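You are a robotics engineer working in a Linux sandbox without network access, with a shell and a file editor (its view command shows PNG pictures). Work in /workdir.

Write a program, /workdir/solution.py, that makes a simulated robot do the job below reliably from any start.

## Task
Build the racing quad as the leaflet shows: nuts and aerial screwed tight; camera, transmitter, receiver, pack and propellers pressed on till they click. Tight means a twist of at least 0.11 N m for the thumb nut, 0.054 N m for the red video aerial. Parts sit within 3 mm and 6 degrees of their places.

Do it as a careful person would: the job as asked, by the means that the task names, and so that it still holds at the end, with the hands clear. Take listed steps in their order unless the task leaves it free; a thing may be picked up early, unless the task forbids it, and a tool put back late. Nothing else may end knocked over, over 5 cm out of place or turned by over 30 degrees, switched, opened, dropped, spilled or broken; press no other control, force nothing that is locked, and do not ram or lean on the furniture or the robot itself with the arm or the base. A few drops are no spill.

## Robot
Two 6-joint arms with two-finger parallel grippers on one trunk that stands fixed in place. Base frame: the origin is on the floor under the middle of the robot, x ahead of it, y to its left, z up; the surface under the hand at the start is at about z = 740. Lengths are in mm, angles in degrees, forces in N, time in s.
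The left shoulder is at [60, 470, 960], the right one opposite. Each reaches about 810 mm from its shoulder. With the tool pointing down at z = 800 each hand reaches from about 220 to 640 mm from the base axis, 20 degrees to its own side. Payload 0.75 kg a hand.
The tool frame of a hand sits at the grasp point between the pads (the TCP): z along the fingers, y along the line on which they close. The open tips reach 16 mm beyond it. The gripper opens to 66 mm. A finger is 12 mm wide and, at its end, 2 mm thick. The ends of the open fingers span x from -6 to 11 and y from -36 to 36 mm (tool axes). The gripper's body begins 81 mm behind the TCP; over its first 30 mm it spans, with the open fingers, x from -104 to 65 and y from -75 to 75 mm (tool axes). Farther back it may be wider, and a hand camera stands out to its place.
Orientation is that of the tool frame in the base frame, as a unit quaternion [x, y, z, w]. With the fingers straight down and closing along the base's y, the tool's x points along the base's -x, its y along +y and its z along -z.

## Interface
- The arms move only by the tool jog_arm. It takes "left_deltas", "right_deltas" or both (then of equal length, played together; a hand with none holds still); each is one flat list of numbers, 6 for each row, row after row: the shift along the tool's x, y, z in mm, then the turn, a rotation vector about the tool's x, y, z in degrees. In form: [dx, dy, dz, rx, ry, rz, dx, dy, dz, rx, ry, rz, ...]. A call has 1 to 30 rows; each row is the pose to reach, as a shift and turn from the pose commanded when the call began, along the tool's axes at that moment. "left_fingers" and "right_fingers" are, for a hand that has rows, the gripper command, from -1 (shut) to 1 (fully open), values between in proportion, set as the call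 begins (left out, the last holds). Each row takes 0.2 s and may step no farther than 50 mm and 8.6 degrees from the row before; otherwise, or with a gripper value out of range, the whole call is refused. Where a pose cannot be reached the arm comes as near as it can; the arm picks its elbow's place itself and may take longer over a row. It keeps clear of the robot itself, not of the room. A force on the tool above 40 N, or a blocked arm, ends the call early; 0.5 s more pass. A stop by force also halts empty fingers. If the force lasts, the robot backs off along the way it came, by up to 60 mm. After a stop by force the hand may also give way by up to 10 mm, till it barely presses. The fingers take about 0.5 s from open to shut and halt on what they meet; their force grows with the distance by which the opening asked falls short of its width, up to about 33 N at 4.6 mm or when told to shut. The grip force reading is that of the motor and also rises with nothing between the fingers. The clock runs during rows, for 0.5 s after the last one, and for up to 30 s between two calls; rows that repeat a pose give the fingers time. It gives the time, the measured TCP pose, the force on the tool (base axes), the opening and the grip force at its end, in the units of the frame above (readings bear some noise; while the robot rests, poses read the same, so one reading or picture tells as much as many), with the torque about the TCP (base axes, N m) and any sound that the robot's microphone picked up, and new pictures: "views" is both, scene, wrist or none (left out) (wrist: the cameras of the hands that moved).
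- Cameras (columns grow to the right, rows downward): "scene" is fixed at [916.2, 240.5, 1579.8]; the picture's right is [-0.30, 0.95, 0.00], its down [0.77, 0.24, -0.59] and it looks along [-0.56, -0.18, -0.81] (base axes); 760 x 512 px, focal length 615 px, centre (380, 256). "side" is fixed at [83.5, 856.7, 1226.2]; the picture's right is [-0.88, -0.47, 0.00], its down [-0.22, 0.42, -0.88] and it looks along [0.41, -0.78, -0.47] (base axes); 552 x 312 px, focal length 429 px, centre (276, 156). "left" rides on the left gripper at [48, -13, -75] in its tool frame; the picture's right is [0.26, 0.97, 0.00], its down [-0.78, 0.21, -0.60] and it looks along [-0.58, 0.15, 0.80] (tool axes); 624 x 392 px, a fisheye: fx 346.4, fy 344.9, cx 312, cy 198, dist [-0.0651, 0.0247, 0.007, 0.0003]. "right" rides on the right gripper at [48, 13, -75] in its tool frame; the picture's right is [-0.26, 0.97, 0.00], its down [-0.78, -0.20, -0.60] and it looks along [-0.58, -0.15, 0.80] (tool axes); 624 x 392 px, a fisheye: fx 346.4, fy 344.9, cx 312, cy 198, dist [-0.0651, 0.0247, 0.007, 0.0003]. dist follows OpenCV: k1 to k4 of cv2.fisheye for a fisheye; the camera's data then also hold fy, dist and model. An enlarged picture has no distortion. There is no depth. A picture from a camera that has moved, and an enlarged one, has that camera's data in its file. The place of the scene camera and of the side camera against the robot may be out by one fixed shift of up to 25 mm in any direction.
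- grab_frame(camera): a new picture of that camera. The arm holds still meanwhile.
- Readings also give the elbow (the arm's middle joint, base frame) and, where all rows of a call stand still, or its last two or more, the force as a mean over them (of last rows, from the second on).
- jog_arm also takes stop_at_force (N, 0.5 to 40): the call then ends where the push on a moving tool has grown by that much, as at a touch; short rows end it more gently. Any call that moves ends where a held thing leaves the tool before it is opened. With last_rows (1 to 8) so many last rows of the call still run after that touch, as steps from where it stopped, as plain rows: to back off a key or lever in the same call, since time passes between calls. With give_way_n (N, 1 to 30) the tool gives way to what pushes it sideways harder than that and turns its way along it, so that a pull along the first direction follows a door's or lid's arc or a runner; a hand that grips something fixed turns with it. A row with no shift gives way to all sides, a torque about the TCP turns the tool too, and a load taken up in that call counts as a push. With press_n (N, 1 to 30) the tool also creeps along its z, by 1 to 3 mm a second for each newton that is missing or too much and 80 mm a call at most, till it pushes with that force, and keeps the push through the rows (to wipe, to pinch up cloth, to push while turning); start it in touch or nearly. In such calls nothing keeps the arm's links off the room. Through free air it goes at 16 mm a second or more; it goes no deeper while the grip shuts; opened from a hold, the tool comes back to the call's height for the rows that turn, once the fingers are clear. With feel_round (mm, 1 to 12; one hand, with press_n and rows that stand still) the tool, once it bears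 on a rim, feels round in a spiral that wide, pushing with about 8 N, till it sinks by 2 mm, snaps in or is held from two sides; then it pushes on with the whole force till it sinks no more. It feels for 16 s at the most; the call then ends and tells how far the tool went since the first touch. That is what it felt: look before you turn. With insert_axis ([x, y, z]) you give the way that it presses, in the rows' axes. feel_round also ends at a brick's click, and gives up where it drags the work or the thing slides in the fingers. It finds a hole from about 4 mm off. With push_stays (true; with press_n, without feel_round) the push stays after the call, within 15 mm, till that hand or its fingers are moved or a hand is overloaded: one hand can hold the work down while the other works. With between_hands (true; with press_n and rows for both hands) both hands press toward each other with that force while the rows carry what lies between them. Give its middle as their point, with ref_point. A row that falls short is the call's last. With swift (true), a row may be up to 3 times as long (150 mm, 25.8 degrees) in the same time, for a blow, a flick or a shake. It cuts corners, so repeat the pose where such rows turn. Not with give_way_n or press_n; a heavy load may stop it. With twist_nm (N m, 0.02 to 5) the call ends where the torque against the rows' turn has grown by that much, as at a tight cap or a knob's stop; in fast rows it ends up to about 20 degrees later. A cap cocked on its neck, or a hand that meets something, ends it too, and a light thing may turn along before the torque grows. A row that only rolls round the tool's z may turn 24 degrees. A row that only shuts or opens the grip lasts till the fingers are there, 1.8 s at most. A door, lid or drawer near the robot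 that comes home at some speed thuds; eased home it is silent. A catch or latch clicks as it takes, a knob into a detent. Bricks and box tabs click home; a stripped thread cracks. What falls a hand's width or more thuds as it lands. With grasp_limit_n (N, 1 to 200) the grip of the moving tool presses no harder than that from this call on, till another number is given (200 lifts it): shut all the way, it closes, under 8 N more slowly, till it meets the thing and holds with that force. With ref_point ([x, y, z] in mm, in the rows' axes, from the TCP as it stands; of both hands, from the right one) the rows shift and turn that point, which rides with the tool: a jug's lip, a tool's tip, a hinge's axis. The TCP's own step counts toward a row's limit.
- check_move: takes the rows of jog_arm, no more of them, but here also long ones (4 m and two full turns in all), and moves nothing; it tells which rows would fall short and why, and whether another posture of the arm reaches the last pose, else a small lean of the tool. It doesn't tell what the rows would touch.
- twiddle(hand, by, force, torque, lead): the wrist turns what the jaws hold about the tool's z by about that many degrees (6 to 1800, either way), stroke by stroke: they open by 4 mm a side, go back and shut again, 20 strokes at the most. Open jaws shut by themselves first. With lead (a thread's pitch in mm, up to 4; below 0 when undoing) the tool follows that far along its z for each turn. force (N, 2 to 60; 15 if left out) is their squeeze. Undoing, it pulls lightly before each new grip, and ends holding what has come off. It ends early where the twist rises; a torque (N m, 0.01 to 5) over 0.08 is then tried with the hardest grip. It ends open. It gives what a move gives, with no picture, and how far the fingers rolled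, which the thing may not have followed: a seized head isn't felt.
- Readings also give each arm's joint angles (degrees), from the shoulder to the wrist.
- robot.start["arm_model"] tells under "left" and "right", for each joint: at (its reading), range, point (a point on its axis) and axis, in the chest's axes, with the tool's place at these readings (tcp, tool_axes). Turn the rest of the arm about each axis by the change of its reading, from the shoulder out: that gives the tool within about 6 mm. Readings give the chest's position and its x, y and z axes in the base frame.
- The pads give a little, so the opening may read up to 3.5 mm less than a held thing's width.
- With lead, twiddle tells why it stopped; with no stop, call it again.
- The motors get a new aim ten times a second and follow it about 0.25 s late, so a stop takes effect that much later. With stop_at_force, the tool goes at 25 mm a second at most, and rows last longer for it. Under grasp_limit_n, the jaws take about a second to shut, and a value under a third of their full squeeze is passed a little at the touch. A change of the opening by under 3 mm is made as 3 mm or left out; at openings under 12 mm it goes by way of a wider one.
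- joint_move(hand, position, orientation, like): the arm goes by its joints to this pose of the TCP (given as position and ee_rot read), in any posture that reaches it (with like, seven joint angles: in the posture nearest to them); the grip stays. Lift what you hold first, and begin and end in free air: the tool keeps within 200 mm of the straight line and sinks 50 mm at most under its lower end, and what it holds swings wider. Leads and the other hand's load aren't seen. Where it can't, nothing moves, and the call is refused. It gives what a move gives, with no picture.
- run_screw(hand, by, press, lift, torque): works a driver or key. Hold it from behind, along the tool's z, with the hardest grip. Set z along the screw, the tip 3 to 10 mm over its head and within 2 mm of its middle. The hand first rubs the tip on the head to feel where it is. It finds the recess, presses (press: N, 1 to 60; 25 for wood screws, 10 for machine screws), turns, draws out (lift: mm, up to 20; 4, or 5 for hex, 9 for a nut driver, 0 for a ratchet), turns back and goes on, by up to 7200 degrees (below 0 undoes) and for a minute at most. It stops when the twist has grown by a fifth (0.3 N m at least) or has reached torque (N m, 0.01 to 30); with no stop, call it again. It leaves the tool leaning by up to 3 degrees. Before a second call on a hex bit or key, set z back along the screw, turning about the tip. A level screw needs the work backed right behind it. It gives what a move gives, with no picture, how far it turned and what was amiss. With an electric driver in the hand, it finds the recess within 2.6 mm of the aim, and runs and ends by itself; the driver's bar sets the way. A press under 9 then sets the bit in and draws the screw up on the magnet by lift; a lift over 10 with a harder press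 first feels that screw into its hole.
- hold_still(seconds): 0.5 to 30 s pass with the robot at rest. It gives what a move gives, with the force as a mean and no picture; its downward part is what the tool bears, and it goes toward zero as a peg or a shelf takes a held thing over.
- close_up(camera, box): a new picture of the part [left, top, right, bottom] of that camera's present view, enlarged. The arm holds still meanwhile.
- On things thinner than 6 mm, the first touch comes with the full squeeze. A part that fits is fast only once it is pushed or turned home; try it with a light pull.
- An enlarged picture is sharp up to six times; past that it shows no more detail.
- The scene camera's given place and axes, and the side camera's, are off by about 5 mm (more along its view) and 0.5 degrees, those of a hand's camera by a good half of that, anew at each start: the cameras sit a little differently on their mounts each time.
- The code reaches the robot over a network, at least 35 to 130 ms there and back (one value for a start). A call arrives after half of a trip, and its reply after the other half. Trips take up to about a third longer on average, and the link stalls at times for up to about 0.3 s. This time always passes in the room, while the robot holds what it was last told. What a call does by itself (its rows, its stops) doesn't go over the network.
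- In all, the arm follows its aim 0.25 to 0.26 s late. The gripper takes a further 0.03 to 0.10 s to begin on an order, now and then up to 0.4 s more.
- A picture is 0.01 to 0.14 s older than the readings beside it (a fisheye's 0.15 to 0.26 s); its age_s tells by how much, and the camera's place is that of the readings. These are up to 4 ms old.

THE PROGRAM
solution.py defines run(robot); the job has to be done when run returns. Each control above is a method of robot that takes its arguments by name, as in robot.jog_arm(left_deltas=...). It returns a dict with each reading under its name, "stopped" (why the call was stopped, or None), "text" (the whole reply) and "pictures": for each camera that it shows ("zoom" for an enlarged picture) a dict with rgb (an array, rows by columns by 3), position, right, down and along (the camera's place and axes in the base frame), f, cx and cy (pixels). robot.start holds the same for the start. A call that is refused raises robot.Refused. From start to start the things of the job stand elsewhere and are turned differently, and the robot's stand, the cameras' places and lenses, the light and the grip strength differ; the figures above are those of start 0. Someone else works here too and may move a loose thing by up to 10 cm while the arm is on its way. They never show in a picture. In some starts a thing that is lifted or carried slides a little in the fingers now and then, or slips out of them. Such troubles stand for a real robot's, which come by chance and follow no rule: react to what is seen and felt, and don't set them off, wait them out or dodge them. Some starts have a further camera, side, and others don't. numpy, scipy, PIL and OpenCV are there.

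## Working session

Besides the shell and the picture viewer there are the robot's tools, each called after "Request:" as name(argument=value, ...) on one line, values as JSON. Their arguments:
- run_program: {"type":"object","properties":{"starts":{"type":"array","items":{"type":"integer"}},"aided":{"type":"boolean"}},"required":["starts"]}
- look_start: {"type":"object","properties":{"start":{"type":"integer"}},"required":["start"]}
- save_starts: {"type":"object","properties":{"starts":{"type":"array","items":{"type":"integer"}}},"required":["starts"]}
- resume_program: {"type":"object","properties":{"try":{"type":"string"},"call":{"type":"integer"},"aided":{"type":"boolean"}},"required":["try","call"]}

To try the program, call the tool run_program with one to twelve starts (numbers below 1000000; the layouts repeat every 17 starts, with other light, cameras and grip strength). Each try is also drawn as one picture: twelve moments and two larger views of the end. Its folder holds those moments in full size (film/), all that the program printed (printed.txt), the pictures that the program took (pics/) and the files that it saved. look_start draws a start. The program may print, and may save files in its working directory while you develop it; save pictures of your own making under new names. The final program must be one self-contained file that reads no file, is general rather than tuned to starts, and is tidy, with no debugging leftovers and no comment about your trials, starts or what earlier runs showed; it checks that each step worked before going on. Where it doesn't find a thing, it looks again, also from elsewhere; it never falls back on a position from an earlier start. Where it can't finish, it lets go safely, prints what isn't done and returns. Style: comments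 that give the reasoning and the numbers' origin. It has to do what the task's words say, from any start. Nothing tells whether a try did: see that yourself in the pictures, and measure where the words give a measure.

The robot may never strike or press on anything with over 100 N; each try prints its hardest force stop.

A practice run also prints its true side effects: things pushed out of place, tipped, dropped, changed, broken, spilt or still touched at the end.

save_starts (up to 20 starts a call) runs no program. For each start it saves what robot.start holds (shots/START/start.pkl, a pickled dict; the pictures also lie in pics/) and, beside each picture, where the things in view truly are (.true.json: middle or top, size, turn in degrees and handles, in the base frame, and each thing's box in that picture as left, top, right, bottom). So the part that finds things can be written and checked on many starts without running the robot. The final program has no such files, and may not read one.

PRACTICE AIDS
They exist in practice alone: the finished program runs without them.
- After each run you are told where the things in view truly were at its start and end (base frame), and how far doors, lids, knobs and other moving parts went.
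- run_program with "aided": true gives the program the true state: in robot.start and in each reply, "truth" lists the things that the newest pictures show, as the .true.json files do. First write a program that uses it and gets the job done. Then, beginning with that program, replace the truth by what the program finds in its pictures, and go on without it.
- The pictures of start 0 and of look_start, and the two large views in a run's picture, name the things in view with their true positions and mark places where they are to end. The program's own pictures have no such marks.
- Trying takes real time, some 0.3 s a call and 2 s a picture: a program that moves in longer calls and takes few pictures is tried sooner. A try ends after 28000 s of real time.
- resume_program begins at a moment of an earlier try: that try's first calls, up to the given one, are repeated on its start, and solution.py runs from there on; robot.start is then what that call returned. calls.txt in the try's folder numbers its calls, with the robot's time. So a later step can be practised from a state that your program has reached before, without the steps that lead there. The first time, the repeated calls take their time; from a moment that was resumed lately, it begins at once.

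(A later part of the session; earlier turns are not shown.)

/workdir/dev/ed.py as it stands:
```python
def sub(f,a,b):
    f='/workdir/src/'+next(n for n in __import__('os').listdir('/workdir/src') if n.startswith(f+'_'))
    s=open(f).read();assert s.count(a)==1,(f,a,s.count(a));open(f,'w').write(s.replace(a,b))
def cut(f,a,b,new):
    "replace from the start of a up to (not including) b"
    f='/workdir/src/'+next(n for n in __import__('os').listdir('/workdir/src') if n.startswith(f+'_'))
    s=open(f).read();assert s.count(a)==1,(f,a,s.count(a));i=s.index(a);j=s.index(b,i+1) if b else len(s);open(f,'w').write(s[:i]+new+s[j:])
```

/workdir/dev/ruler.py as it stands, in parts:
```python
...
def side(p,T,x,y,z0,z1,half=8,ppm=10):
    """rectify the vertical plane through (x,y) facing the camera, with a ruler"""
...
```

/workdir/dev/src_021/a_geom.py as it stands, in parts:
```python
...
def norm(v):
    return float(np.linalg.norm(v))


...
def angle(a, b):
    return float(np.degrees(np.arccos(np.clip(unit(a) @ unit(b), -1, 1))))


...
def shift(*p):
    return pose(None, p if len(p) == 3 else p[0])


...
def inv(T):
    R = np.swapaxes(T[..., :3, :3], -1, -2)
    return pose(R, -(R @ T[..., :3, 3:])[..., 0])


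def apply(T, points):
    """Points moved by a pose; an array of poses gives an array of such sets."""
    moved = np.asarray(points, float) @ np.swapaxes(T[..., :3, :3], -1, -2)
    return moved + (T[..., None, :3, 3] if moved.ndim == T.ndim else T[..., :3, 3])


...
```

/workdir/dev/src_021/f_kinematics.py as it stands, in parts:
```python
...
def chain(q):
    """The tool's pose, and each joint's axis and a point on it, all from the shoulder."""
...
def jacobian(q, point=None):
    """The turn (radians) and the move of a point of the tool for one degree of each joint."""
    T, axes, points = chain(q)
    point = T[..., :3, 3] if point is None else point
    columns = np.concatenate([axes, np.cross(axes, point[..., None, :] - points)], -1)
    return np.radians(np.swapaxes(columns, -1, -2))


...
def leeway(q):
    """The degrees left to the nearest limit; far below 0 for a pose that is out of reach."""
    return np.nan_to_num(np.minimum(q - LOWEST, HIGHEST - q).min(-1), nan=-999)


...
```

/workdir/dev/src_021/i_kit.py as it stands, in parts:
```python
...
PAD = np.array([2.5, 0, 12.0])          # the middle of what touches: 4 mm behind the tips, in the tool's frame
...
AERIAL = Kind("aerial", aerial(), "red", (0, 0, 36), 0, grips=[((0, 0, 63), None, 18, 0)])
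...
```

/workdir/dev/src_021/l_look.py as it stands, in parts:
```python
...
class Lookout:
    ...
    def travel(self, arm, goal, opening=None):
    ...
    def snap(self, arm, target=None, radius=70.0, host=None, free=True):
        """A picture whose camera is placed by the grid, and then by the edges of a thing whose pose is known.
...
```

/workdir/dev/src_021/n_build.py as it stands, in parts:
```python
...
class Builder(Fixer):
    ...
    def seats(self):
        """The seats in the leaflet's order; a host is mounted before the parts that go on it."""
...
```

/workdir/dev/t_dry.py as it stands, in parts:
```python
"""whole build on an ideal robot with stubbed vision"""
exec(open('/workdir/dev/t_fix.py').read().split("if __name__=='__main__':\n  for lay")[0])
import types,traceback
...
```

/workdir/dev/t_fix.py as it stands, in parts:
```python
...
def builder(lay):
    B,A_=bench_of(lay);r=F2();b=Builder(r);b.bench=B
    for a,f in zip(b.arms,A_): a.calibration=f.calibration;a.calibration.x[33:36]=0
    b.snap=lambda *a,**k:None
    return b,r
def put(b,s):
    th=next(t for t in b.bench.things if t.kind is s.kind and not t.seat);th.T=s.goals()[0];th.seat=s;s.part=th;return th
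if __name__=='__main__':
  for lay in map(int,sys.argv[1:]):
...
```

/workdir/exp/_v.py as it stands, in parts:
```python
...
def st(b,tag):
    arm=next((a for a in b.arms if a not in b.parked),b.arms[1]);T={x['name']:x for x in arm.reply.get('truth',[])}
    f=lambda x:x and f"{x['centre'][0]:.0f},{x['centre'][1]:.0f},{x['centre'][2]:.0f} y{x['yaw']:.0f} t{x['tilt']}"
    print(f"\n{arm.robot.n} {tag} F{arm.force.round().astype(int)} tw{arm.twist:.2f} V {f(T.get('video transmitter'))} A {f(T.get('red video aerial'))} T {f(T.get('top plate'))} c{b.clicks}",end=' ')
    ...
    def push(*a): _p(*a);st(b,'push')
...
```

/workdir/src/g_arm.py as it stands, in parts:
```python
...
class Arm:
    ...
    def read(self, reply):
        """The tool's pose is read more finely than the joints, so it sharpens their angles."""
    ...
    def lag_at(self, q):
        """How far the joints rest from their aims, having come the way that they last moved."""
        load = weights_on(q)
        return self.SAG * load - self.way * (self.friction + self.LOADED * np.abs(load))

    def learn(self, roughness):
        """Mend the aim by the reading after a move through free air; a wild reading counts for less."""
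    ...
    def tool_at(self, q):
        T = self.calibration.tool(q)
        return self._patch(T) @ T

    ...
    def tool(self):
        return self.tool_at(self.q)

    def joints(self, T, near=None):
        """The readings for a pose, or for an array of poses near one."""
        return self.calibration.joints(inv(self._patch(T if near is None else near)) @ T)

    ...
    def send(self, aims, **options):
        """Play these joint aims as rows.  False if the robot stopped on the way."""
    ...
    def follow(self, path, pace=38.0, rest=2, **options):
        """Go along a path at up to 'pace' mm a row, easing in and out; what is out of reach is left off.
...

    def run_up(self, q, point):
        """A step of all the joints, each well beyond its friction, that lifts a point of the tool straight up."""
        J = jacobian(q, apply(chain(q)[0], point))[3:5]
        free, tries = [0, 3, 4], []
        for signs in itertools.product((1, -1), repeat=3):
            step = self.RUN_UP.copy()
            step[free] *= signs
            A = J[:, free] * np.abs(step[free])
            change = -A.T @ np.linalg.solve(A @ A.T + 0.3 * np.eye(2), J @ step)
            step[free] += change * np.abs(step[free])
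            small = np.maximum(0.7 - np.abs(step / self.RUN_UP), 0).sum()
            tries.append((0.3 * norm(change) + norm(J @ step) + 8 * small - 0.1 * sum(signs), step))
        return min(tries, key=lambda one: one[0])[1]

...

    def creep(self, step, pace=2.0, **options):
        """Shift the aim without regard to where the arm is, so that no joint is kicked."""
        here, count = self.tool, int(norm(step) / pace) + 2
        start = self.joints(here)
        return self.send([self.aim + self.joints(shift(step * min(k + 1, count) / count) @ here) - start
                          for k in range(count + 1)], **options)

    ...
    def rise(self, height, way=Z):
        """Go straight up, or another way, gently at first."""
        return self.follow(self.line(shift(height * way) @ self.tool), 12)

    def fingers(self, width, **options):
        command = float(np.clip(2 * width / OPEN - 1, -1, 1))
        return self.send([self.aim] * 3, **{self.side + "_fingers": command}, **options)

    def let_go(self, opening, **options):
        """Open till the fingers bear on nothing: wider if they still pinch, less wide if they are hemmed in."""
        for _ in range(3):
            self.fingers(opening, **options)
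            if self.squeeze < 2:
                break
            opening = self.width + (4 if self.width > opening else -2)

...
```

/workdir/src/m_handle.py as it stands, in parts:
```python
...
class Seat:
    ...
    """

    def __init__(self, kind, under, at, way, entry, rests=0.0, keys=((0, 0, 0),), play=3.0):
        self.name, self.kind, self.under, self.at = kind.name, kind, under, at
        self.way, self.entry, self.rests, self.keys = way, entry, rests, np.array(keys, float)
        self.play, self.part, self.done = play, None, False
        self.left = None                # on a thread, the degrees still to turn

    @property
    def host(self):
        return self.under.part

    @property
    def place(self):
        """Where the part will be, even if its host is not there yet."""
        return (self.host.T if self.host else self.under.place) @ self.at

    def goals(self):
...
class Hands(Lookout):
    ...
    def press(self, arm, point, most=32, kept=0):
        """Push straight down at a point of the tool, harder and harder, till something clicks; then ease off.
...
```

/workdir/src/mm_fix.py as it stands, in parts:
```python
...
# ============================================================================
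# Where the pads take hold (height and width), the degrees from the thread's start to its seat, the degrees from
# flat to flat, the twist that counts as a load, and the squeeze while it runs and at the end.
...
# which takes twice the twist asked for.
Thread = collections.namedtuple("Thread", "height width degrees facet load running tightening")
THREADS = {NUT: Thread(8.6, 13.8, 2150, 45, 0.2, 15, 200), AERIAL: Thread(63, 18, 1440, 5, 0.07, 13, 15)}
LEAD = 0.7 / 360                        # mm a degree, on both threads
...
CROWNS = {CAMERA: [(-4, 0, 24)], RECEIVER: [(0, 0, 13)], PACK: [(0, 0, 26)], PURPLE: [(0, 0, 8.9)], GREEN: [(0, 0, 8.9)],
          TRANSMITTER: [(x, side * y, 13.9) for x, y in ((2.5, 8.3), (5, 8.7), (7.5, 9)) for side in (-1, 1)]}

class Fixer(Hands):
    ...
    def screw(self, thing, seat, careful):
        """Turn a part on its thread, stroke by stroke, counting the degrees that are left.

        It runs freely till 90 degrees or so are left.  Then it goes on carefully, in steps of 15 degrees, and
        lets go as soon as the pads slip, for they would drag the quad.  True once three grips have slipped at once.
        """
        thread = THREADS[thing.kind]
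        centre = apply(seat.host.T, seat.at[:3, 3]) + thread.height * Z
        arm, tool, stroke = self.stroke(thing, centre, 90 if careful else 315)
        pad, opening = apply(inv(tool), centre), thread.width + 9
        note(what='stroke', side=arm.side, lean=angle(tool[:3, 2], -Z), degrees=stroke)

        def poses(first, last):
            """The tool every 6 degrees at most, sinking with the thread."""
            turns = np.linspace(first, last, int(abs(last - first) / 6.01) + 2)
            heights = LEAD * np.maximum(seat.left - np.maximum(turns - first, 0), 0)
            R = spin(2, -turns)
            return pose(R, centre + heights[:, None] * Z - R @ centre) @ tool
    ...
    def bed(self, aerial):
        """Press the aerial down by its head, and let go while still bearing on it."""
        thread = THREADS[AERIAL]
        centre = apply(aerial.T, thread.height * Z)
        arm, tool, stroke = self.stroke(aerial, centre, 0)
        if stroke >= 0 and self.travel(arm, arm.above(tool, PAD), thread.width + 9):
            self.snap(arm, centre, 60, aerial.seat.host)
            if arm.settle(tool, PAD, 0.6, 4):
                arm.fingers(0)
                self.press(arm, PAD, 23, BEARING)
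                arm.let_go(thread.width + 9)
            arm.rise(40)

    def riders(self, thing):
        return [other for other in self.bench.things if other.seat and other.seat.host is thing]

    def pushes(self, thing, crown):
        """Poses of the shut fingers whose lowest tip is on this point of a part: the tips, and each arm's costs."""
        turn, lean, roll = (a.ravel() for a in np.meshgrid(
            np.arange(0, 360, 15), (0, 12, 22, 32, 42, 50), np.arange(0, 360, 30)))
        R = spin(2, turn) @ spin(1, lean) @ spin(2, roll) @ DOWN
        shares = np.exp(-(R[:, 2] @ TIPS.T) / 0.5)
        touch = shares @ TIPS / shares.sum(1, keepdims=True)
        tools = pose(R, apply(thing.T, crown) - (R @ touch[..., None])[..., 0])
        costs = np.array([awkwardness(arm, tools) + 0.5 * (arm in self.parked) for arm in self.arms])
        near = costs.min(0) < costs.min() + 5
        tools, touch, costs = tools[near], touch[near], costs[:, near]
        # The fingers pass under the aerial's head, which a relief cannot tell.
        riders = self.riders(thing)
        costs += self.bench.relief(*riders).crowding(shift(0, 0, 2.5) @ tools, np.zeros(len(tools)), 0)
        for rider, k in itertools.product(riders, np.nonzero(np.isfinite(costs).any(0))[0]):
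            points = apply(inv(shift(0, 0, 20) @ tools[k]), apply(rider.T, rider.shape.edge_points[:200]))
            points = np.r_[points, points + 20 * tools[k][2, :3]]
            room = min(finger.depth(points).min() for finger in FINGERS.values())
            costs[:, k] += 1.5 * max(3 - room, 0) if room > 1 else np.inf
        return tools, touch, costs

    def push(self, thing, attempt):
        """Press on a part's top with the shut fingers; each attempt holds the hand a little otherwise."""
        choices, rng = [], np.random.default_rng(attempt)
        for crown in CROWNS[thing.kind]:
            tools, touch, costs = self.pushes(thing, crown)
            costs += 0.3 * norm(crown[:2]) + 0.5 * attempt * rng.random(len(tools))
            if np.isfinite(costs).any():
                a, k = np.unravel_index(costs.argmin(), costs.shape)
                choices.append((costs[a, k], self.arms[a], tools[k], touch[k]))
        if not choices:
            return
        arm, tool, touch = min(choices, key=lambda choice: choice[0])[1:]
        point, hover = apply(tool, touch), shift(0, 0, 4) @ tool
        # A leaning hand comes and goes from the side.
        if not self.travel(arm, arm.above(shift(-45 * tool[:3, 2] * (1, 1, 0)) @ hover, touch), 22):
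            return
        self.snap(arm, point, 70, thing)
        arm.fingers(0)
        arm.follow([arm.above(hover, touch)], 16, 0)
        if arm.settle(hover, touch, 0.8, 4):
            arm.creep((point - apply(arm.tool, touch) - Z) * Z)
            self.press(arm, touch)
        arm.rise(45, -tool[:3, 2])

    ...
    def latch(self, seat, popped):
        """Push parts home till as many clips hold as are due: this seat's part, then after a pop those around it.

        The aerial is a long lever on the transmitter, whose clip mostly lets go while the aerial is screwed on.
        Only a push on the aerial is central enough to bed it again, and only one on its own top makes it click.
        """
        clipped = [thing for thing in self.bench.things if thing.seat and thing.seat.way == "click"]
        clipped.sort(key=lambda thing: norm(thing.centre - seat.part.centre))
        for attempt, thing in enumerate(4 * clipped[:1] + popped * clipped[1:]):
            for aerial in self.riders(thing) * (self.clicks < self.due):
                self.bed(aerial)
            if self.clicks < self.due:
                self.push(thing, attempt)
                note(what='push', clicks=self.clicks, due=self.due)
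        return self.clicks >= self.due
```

```bash
cd /workdir && cat > /tmp/p.py <<'EOF'
exec(open('/workdir/dev/ed.py').read())
cut('g','    def run_up(self','    def creep(self','''    def run_up(self, q, point, aside=0.0):
        """A step of all the joints, each well beyond its friction, that lifts a point of the tool, straight up or aside."""
        J = jacobian(q, apply(chain(q)[0], point))[3:5]
        free, tries = [0, 3, 4], []
        for signs in itertools.product((1, -1), repeat=3):
            step = self.RUN_UP.copy()
            step[free] *= signs
            A = J[:, free] * np.abs(step[free])
            change = -A.T @ np.linalg.solve(A @ A.T + 0.3 * np.eye(2), J @ step - aside)
            step[free] += change * np.abs(step[free])
            small = np.maximum(0.7 - np.abs(step / self.RUN_UP), 0).sum()
            tries.append((0.3 * norm(change) + norm(J @ step - aside) + 8 * small - 0.1 * sum(signs), step))
        return min(tries, key=lambda one: one[0])[1]

    def above(self, T, point, aside=0.0):
        """The joint angles from which the run to this pose begins."""
        goal = self.joints(T)
        return goal + self.run_up(goal, point, aside) if leeway(goal) > 0 else goal

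    def settle(self, T, point, within=0.5, tries=6, aside=0.0):
        """Bring a point of the tool to its place, with run-ups till it is near enough.

        Its height scatters by 1.4 mm, so one that twice ends 3 mm high has met something.
        """
        goal = self.joints(T)
        if leeway(goal) < 0:
            return False
        step, high = self.run_up(goal, point, aside), 0
        for k in range(tries + 1):
            if (self.q - goal)[1] > 0.6 * step[1] and not self.follow([goal + step], 16, 0):
                return False
            self.way = -np.sign(step)
            if not self.send([goal - self.lag_at(goal) + share * step for share in self.RUN_IN]):
                return False
            miss = apply(self.tool, point) - apply(T, point)
            high = high + 1 if miss[2] > 3 else 0
            if not high:
                self.learn(1)
            if high > 1 or not high and (k + 1 >= tries or norm(miss[:2]) < within * (1 + 0.2 * k) and miss[2] > -2):
                break
        return not high

''')
cut('mm','        point, hover = apply(tool, touch)','    @property\n    def clicks','''        point, hover, aside = apply(tool, touch), shift(0, 0, 3.5) @ tool, -30 * tool[:2, 2]
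        if not self.travel(arm, arm.above(hover, touch, aside), 22):
            return
        self.snap(arm, point, 70, thing)
        arm.fingers(0)
        if arm.settle(hover, touch, 0.8, 4, aside):
            arm.creep((point - apply(arm.tool, touch) - Z) * Z)
            self.press(arm, touch, 23 if self.riders(thing) else 32)
        arm.rise(45, -tool[:3, 2])

''')
sub('mm','''            points = apply(inv(shift(0, 0, 20) @ tools[k]), apply(rider.T, rider.shape.edge_points[:200]))
            points = np.r_[points, points + 20 * tools[k][2, :3]]
''','''            points = apply(inv(shift(0, 0, 3.5) @ tools[k]) @ rider.T, rider.shape.edge_points)
''')
sub('mm','((2.5, 8.3), (5, 8.7), (7.5, 9))','((2.5, 9), (5, 9.2), (7.5, 9.2))')
sub('mm','for attempt, thing in enumerate(4 * clipped[:1] + popped * clipped[1:]):','for attempt, thing in enumerate((5 if seat.kind is AERIAL else 3) * clipped[:1] + popped * clipped[1:]):')
sub('mm','''# Where the pads take hold (height and width), the degrees''','''# Where the pads take hold (height and width), their opening, the degrees''')
sub('mm','"height width degrees','"height width opening degrees')
sub('mm','Thread(8.6, 13.8, 2150','Thread(8.6, 13.8, 23, 2150')
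sub('mm','Thread(63, 18, 1440','Thread(63, 18, 34, 1440')
sub('mm','apply(inv(tool), centre), thread.width + 9','apply(inv(tool), centre), thread.opening')
sub('mm','arm.above(tool, PAD), thread.width + 9)','arm.above(tool, PAD), thread.opening)')
sub('mm','arm.let_go(thread.width + 9)','arm.let_go(thread.opening)')
EOF
python3 /tmp/p.py; cat > dev/t_x.py <<'EOF'
exec(open('/workdir/dev/t_fix.py').read().split("if __name__")[0])
for lay in (12,9,0,2,6,1,15):
    b,r=builder(lay);seats=b.seats();t0=time.time();out=[]
    for i,s in enumerate(seats):
        th=put(b,s)
        if i==15:
          th=seats[6].part
          for att in (0,1,2,3):
            pr=[];b.press=lambda arm,p,*a:pr.append((arm.side[0],arm.tool[:3,2],apply(inv(th.T),apply(arm.tool,p)),arm,p,arm.q));b.push(th,att)
            a,p,q=pr[0][3:];st=a.run_up(q,p,-30*pr[0][1][:2])
            out.append(f'{pr[0][0]}{angle(pr[0][1],-Z):.0f}{pr[0][2][:2].round(0)}'+(f'{st.round(1)}{(apply(a.tool_at(q+st),p)-apply(a.tool_at(q),p)).round()}' if att==0 else ''))
    print(lay,*out,round(time.time()-t0))
EOF
python3 dev/t_x.py; O=-s python3 dev/t_fix.py 12 9
```

```text
12 r32[ 7. -9.][-1.3 -2.5 -1.3 -2.4  8.   1.5][ -5. -17.  26.] r42[ 5. -9.] r42[ 5. -9.] r32[ 5. -9.] 2
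9 r32[ 5. -9.][-1.  -2.5 -1.3 -2.1  8.8  1.5][ -8. -16.  24.] r42[ 8. -9.] r42[ 8. -9.] r32[ 5. -9.] 1
0 l32[4. 9.][ 1.2 -2.5 -1.3  2.5  6.4  1.5][-2. 16. 28.] l32[5. 9.] l42[ 5. 10.] l32[7. 9.] 2
2 l32[7. 9.][ 1.1 -2.5 -1.3  2.3  8.4  1.5][-5. 17. 25.] l32[7. 9.] r42[ 5. -9.] r32[ 5. -9.] 3
6 r32[ 7. -9.][-1.3 -2.5 -1.3 -2.6  5.2  1.5][  3. -16.  28.] r32[ 7. -9.] r32[ 7. -9.] r32[ 5. -9.] 4
1 r42[ 7. -9.][-2.3 -2.5 -1.3 -3.8  8.5  1.5][ -5. -23.  26.] r32[ 5. -9.] r42[ 5. -9.] r42[ 8. -9.] 2
15 r42[ 7. -9.][-2.1 -2.5 -1.3 -3.5  9.1  1.5][ -5. -22.  25.] r42[ 8. -9.] r32[ 7. -9.] r32[ 7. -9.] 1
12 (0, -50) t9:r0/315,r0/90,(True,80,-460,116,307s) t10:r0/315,r0/90,(True,80,-460,114,307s) t11:r20/125,r10/80,(True,80,-400,144,345s) t12:r20/80,r20/80,(True,80,-400,179,398s) a15:r35/110,r30/90,footl45/-5(True,60,-480,129,312s) 6
9 (50, -50) t9:r0/315,r0/90,(True,80,-460,116,307s) t10:r0/315,r0/90,(True,80,-460,114,307s) t11:r20/80,r20/80,(True,80,-400,179,398s) t12:r35/80,r35/80,(True,80,-400,179,434s) a15:r40/95,r35/85,footl45/-5(True,60,-450,139,348s) 7
```

```bash
cd /workdir && wc -l src/*.py && ls exp dev runs
```

```text
[ctx7] exp/e20.py = partial batches by layout (starts 0..16 only); dev/t_fix.py offline stroke/push test; dev/memlog.sh -> /tmp/mem.log
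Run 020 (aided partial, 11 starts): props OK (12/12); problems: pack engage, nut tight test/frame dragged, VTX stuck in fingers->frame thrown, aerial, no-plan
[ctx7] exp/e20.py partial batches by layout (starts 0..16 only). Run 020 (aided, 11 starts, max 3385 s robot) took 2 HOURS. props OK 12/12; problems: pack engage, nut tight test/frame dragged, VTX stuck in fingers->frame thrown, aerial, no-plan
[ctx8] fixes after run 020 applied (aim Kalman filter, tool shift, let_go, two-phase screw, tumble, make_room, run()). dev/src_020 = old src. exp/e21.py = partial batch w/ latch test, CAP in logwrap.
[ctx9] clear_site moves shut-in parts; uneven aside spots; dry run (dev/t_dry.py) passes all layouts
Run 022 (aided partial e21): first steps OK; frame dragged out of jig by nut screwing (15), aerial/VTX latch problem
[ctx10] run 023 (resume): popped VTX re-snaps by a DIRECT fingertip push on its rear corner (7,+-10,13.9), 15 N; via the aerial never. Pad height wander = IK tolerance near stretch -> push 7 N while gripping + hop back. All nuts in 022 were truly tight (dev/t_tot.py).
   126 src/a_geom.py
   195 src/b_shape.py
   139 src/c_models.py
   280 src/d_vision.py
   115 src/e_grid.py
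   146 src/f_kinematics.py
   281 src/g_arm.py
   326 src/h_find.py
    72 src/i_kit.py
   190 src/j_bench.py
   163 src/k_plan.py
   299 src/l_look.py
   279 src/m_handle.py
   206 src/mm_fix.py
   214 src/n_build.py
  3031 total
dev:
base0.py
base1.py
both.sh
c_models_guess.py
cal0.pkl
cal0.py
cal1.py
ck.py
dims.py
ed.py
fake.py
found
grid0.py
hand0.py
hand1.py
id.py
idlib.py
kin0.py
lib.py
lint.py
logwrap.py
memlog.sh
ortho.py
prep.py
ruler.py
show.py
slips.py
src_020
src_021
surveys.pkl
t_E.py
t_E2.py
t_E3.py
t_E4.py
t_bare.py
t_cal.py
t_cal2.py
t_dry.py
t_dry2.py
t_eng.py
t_find.py
t_fix.py
t_lag.py
t_miss.py
t_off.py
t_plan.py
t_small.py
t_smoke.py
t_tot.py
t_turn.py
t_v.py
t_why.py
t_why2.py
t_why3.py
t_x.py
tn.py
tr.py
tt.py
tz.py
views0.pkl
views0.py
views3.pkl
views3.py

exp:
_v.py
direct.py
e13.py
e13b.py
e16.py
e17.py
e20.py
e21.py
v1.py
v2.py
vt_lib.py

runs:
002_start1
003_start1
004_start0
005_start0
006_start3
006_start4
006_start6
006_start9
007_start3
008_start3
009_start5
010_start5
011_start12
012_start12
013_start3
014_start17
014_start18
014_start19
014_start21
014_start22
014_start23
014_start24
014_start25
015_start26
015_start27
015_start28
015_start29
015_start30
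015_start31
015_start32
015_start33
016_start2
017_start0
017_start13
017_start2
017_start6
018_start0
019_start0
019_start11
019_start14
019_start4
020_start0
020_start1
020_start10
020_start13
020_start15
020_start2
020_start3
020_start5
020_start6
020_start7
020_start9
021_start1
021_start12
021_start13
021_start15
021_start16
021_start2
021_start3
021_start5
021_start6
021_start7
021_start9
022_start1
022_start12
022_start13
022_start15
022_start16
022_start2
022_start3
022_start5
022_start6
022_start7
022_start9
023_start12
024_start12
025_start12
026_start12
```

```bash
cd /workdir && cat src/mm_fix.py
```

```text
# ============================================================================
# Screwing, and pushing home with the fingertips.
# ============================================================================
# Where the pads take hold (height and width), their opening, the degrees from the thread's start to its seat, the degrees from
# flat to flat, the twist that counts as a load, and the squeeze while it runs and at the end.
# The nut is tightened till the hardest grip rides over its corners, and the aerial till 15 N slip on its head,
# which takes twice the twist asked for.
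Thread = collections.namedtuple("Thread", "height width opening degrees facet load running tightening")
THREADS = {NUT: Thread(8.6, 13.8, 23, 2150, 45, 0.2, 15, 200), AERIAL: Thread(63, 18, 34, 1440, 5, 0.07, 13, 15)}
LEAD = 0.7 / 360                        # mm a degree, on both threads
TIPS = np.array([(x, y, 16.0) for x in FINGER_CUTS[0][1:3] for y in (-1, 1)])
# The hand's height wanders by 3 mm, enough to lift the light quad out of its jig; so it bears down while it turns.
BEARING = 7.0
# Points on each part's top to push on.  The transmitter's lie beside the aerial, the best one first.
CROWNS = {CAMERA: [(-4, 0, 24)], RECEIVER: [(0, 0, 13)], PACK: [(0, 0, 26)], PURPLE: [(0, 0, 8.9)], GREEN: [(0, 0, 8.9)],
          TRANSMITTER: [(x, side * y, 13.9) for x, y in ((2.5, 9), (5, 9.2), (7.5, 9.2)) for side in (-1, 1)]}


class Fixer(Hands):
    """Makes parts fast that stand on their seats."""

    due = 0                             # how many clips should hold by now

    def stroke(self, thing, centre, longest):
        """The arm, the first pose and the degrees of the best clockwise stroke round an upright axis.

        The far threads are out of reach with the fingers straight down.  There the hand leans,
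        and the whole arm carries it round the axis.
        """
        thread, leans, turns = THREADS[thing.kind], np.arange(-45, 46, 5), np.arange(0, -360, -5)
        R = spin(2, turns) @ spin(1, leans)[:, None] @ DOWN
        # For long strokes an upright hand has the part on its last joint's very axis, so that no other joint moves.
        # That is near the pads' edge, and a tight part would roll out there.
        on_axis = ((leans == 0) & (longest > 180))[:, None, None, None]
        relief, choices = self.bench.relief(thing), []
        for arm in self.arms:
            tools = np.where(on_axis, pose(R, centre - R @ (PAD * Z)) @ arm.calibration.flange,
                             pose(R, centre - R @ PAD)).reshape(-1, 4, 4)
            cost = awkwardness(arm, tools)
            free = cost < 9
            free[free] = np.isfinite(relief.crowding(tools[free], np.full(free.sum(), thread.width), 2))
            grid = free.reshape(R.shape[:2])
            degrees = 5 * np.cumprod([np.roll(grid, -k, 1) for k in range(longest // 5 + 1)], 0).sum(0) - 5
            # Shutting pads turn a nut on to its next flat, so a stroke may end a little short of one.
            gain = (degrees + 0.25 * thread.facet) // thread.facet * thread.facet
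            worth = (gain * (1 + on_axis[..., 0, 0]) - 1.5 * np.abs(leans)[:, None]).ravel() \
                - 2 * np.where(free, cost, np.inf)
            best = worth.argmax()
            choices.append((worth[best] - 15 * (arm in self.parked), arm, tools[best],
                            min(degrees.ravel()[best], gain.ravel()[best])))
        return max(choices, key=lambda choice: choice[0])[1:]

    def screw(self, thing, seat, careful):
        """Turn a part on its thread, stroke by stroke, counting the degrees that are left.

        It runs freely till 90 degrees or so are left.  Then it goes on carefully, in steps of 15 degrees, and
        lets go as soon as the pads slip, for they would drag the quad.  True once three grips have slipped at once.
        """
        thread = THREADS[thing.kind]
        centre = apply(seat.host.T, seat.at[:3, 3]) + thread.height * Z
        arm, tool, stroke = self.stroke(thing, centre, 90 if careful else 315)
        pad, opening = apply(inv(tool), centre), thread.opening
        note(what='stroke', side=arm.side, lean=angle(tool[:3, 2], -Z), degrees=stroke)

        def poses(first, last):
            """The tool every 6 degrees at most, sinking with the thread."""
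            turns = np.linspace(first, last, int(abs(last - first) / 6.01) + 2)
            heights = LEAD * np.maximum(seat.left - np.maximum(turns - first, 0), 0)
            R = spin(2, -turns)
            return pose(R, centre + heights[:, None] * Z - R @ centre) @ tool

        if stroke < 30 or not self.travel(arm, arm.above(poses(0, 0)[0], pad), opening):
            return False
        self.snap(arm, centre, 60, seat.host)
        turned, slips, arm.held_width, end = 0, 0, thread.width, -400 if careful else 105
        while arm.settle(poses(turned, turned)[0], pad, 1.5, 3):
            arm.fingers(0, grasp_limit_n=thread.tightening if careful else thread.running)
            miss = apply(arm.tool, pad) - apply(poses(turned, turned)[0], pad)
            first, narrowest, slipped = turned, arm.width, False
            while turned < stroke and arm.holding and not slipped and not arm.reply["stopped"]:
                step = min(15 if careful else (seat.left - 60) // thread.facet * thread.facet, stroke - turned)
                arm.swing(arm.joints(shift(0, 0, min(miss[2], 0)) @ poses(turned, turned + step), tool), pad, BEARING)
                turned, narrowest = turned + step, min(narrowest, arm.width)
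                seat.left -= step if careful else round(step / thread.facet) * thread.facet
                # Riding over a nut's corner forces the fingers apart, by up to 1 mm.
                slipped = arm.width > narrowest + 0.35 or arm.twist > -tool[2, 2] * thread.load
                note(what='turn', left=seat.left, step=step, twist=arm.twist / -tool[2, 2], width=arm.width, force=arm.force, miss=miss,
                     off=apply(arm.tool, pad) - centre - LEAD * max(seat.left, 0) * Z, slipped=slipped, slips=slips)
                if not careful:
                    break
            slips = (slips * (turned - first <= 45) + 1) * (careful and slipped and seat.left < 0)
            gripped = arm.holding and not arm.reply["stopped"]
            arm.let_go(opening)
            if not gripped or slips >= 3 or seat.left <= end:
                break
            # After a slip the next grip begins where the flats lie against the pads.
            again = (turned - 15) % thread.facet if careful and slipped and stroke > 70 else 0
            back = arm.joints(shift(0, 0, 20) @ poses(turned, again), tool)
            arm.follow([*back[:-1], arm.above(poses(again, again)[0], pad)], rest=0)
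            turned = again
        arm.let_go(opening, grasp_limit_n=200)
        arm.rise(35)
        thing.T = shift(0, 0, LEAD * max(seat.left, 0)) @ seat.nearest(thing.T)
        return slips >= 3 if careful else seat.left <= end

    def fasten(self, thing, seat):
        """Screw a part down tight.  False if it is not on its thread."""
        for _ in range(4):
            seat.done = (seat.left <= 105 or self.screw(thing, seat, False)) and self.screw(thing, seat, True)
            if seat.done:
                break
            self.sight(seat)
            if not self.check(thing, seat):
                return False
            if seat.left <= -400:
                # The count has run out.  A part that has not sunk has missed its thread; else the count was off.
                height = seat.misses(thing.T, seat.nearest(thing.T))[0, 2]
                if height > seat.rests - 0.5:
                    seat.left = None
                    return False
                seat.left = max(height - 1.3, 0) / LEAD
        return True

    def bed(self, aerial):
        """Press the aerial down by its head, and let go while still bearing on it."""
        thread = THREADS[AERIAL]
        centre = apply(aerial.T, thread.height * Z)
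        arm, tool, stroke = self.stroke(aerial, centre, 0)
        if stroke >= 0 and self.travel(arm, arm.above(tool, PAD), thread.opening):
            self.snap(arm, centre, 60, aerial.seat.host)
            if arm.settle(tool, PAD, 0.6, 4):
                arm.fingers(0)
                self.press(arm, PAD, 23, BEARING)
                arm.let_go(thread.opening)
            arm.rise(40)

    def riders(self, thing):
        return [other for other in self.bench.things if other.seat and other.seat.host is thing]

    def pushes(self, thing, crown):
        """Poses of the shut fingers whose lowest tip is on this point of a part: the tips, and each arm's costs."""
        turn, lean, roll = (a.ravel() for a in np.meshgrid(
            np.arange(0, 360, 15), (0, 12, 22, 32, 42, 50), np.arange(0, 360, 30)))
        R = spin(2, turn) @ spin(1, lean) @ spin(2, roll) @ DOWN
        shares = np.exp(-(R[:, 2] @ TIPS.T) / 0.5)
        touch = shares @ TIPS / shares.sum(1, keepdims=True)
        tools = pose(R, apply(thing.T, crown) - (R @ touch[..., None])[..., 0])
        costs = np.array([awkwardness(arm, tools) + 0.5 * (arm in self.parked) for arm in self.arms])
        near = costs.min(0) < costs.min() + 5
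        tools, touch, costs = tools[near], touch[near], costs[:, near]
        # The fingers pass under the aerial's head, which a relief cannot tell.
        riders = self.riders(thing)
        costs += self.bench.relief(*riders).crowding(shift(0, 0, 2.5) @ tools, np.zeros(len(tools)), 0)
        for rider, k in itertools.product(riders, np.nonzero(np.isfinite(costs).any(0))[0]):
            points = apply(inv(shift(0, 0, 3.5) @ tools[k]) @ rider.T, rider.shape.edge_points)
            room = min(finger.depth(points).min() for finger in FINGERS.values())
            costs[:, k] += 1.5 * max(3 - room, 0) if room > 1 else np.inf
        return tools, touch, costs

    def push(self, thing, attempt):
        """Press on a part's top with the shut fingers; each attempt holds the hand a little otherwise."""
        choices, rng = [], np.random.default_rng(attempt)
        for crown in CROWNS[thing.kind]:
            tools, touch, costs = self.pushes(thing, crown)
            costs += 0.3 * norm(crown[:2]) + 0.5 * attempt * rng.random(len(tools))
            if np.isfinite(costs).any():
                a, k = np.unravel_index(costs.argmin(), costs.shape)
                choices.append((costs[a, k], self.arms[a], tools[k], touch[k]))
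        if not choices:
            return
        arm, tool, touch = min(choices, key=lambda choice: choice[0])[1:]
        point, hover, aside = apply(tool, touch), shift(0, 0, 3.5) @ tool, -30 * tool[:2, 2]
        if not self.travel(arm, arm.above(hover, touch, aside), 22):
            return
        self.snap(arm, point, 70, thing)
        arm.fingers(0)
        if arm.settle(hover, touch, 0.8, 4, aside):
            arm.creep((point - apply(arm.tool, touch) - Z) * Z)
            self.press(arm, touch, 23 if self.riders(thing) else 32)
        arm.rise(45, -tool[:3, 2])

    @property
    def clicks(self):
        return sum(arm.clicks for arm in self.arms)

    @property
    def pops(self):
        return sum(arm.pops for arm in self.arms)

    def latch(self, seat, popped):
        """Push parts home till as many clips hold as are due: this seat's part, then after a pop those around it.

        The aerial is a long lever on the transmitter, whose clip mostly lets go while the aerial is screwed on.
        Only a push on the aerial is central enough to bed it again, and only one on its own top makes it click.
        """
        clipped = [thing for thing in self.bench.things if thing.seat and thing.seat.way == "click"]
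        clipped.sort(key=lambda thing: norm(thing.centre - seat.part.centre))
        for attempt, thing in enumerate((5 if seat.kind is AERIAL else 3) * clipped[:1] + popped * clipped[1:]):
            for aerial in self.riders(thing) * (self.clicks < self.due):
                self.bed(aerial)
            if self.clicks < self.due:
                self.push(thing, attempt)
                note(what='push', clicks=self.clicks, due=self.due)
        return self.clicks >= self.due
```

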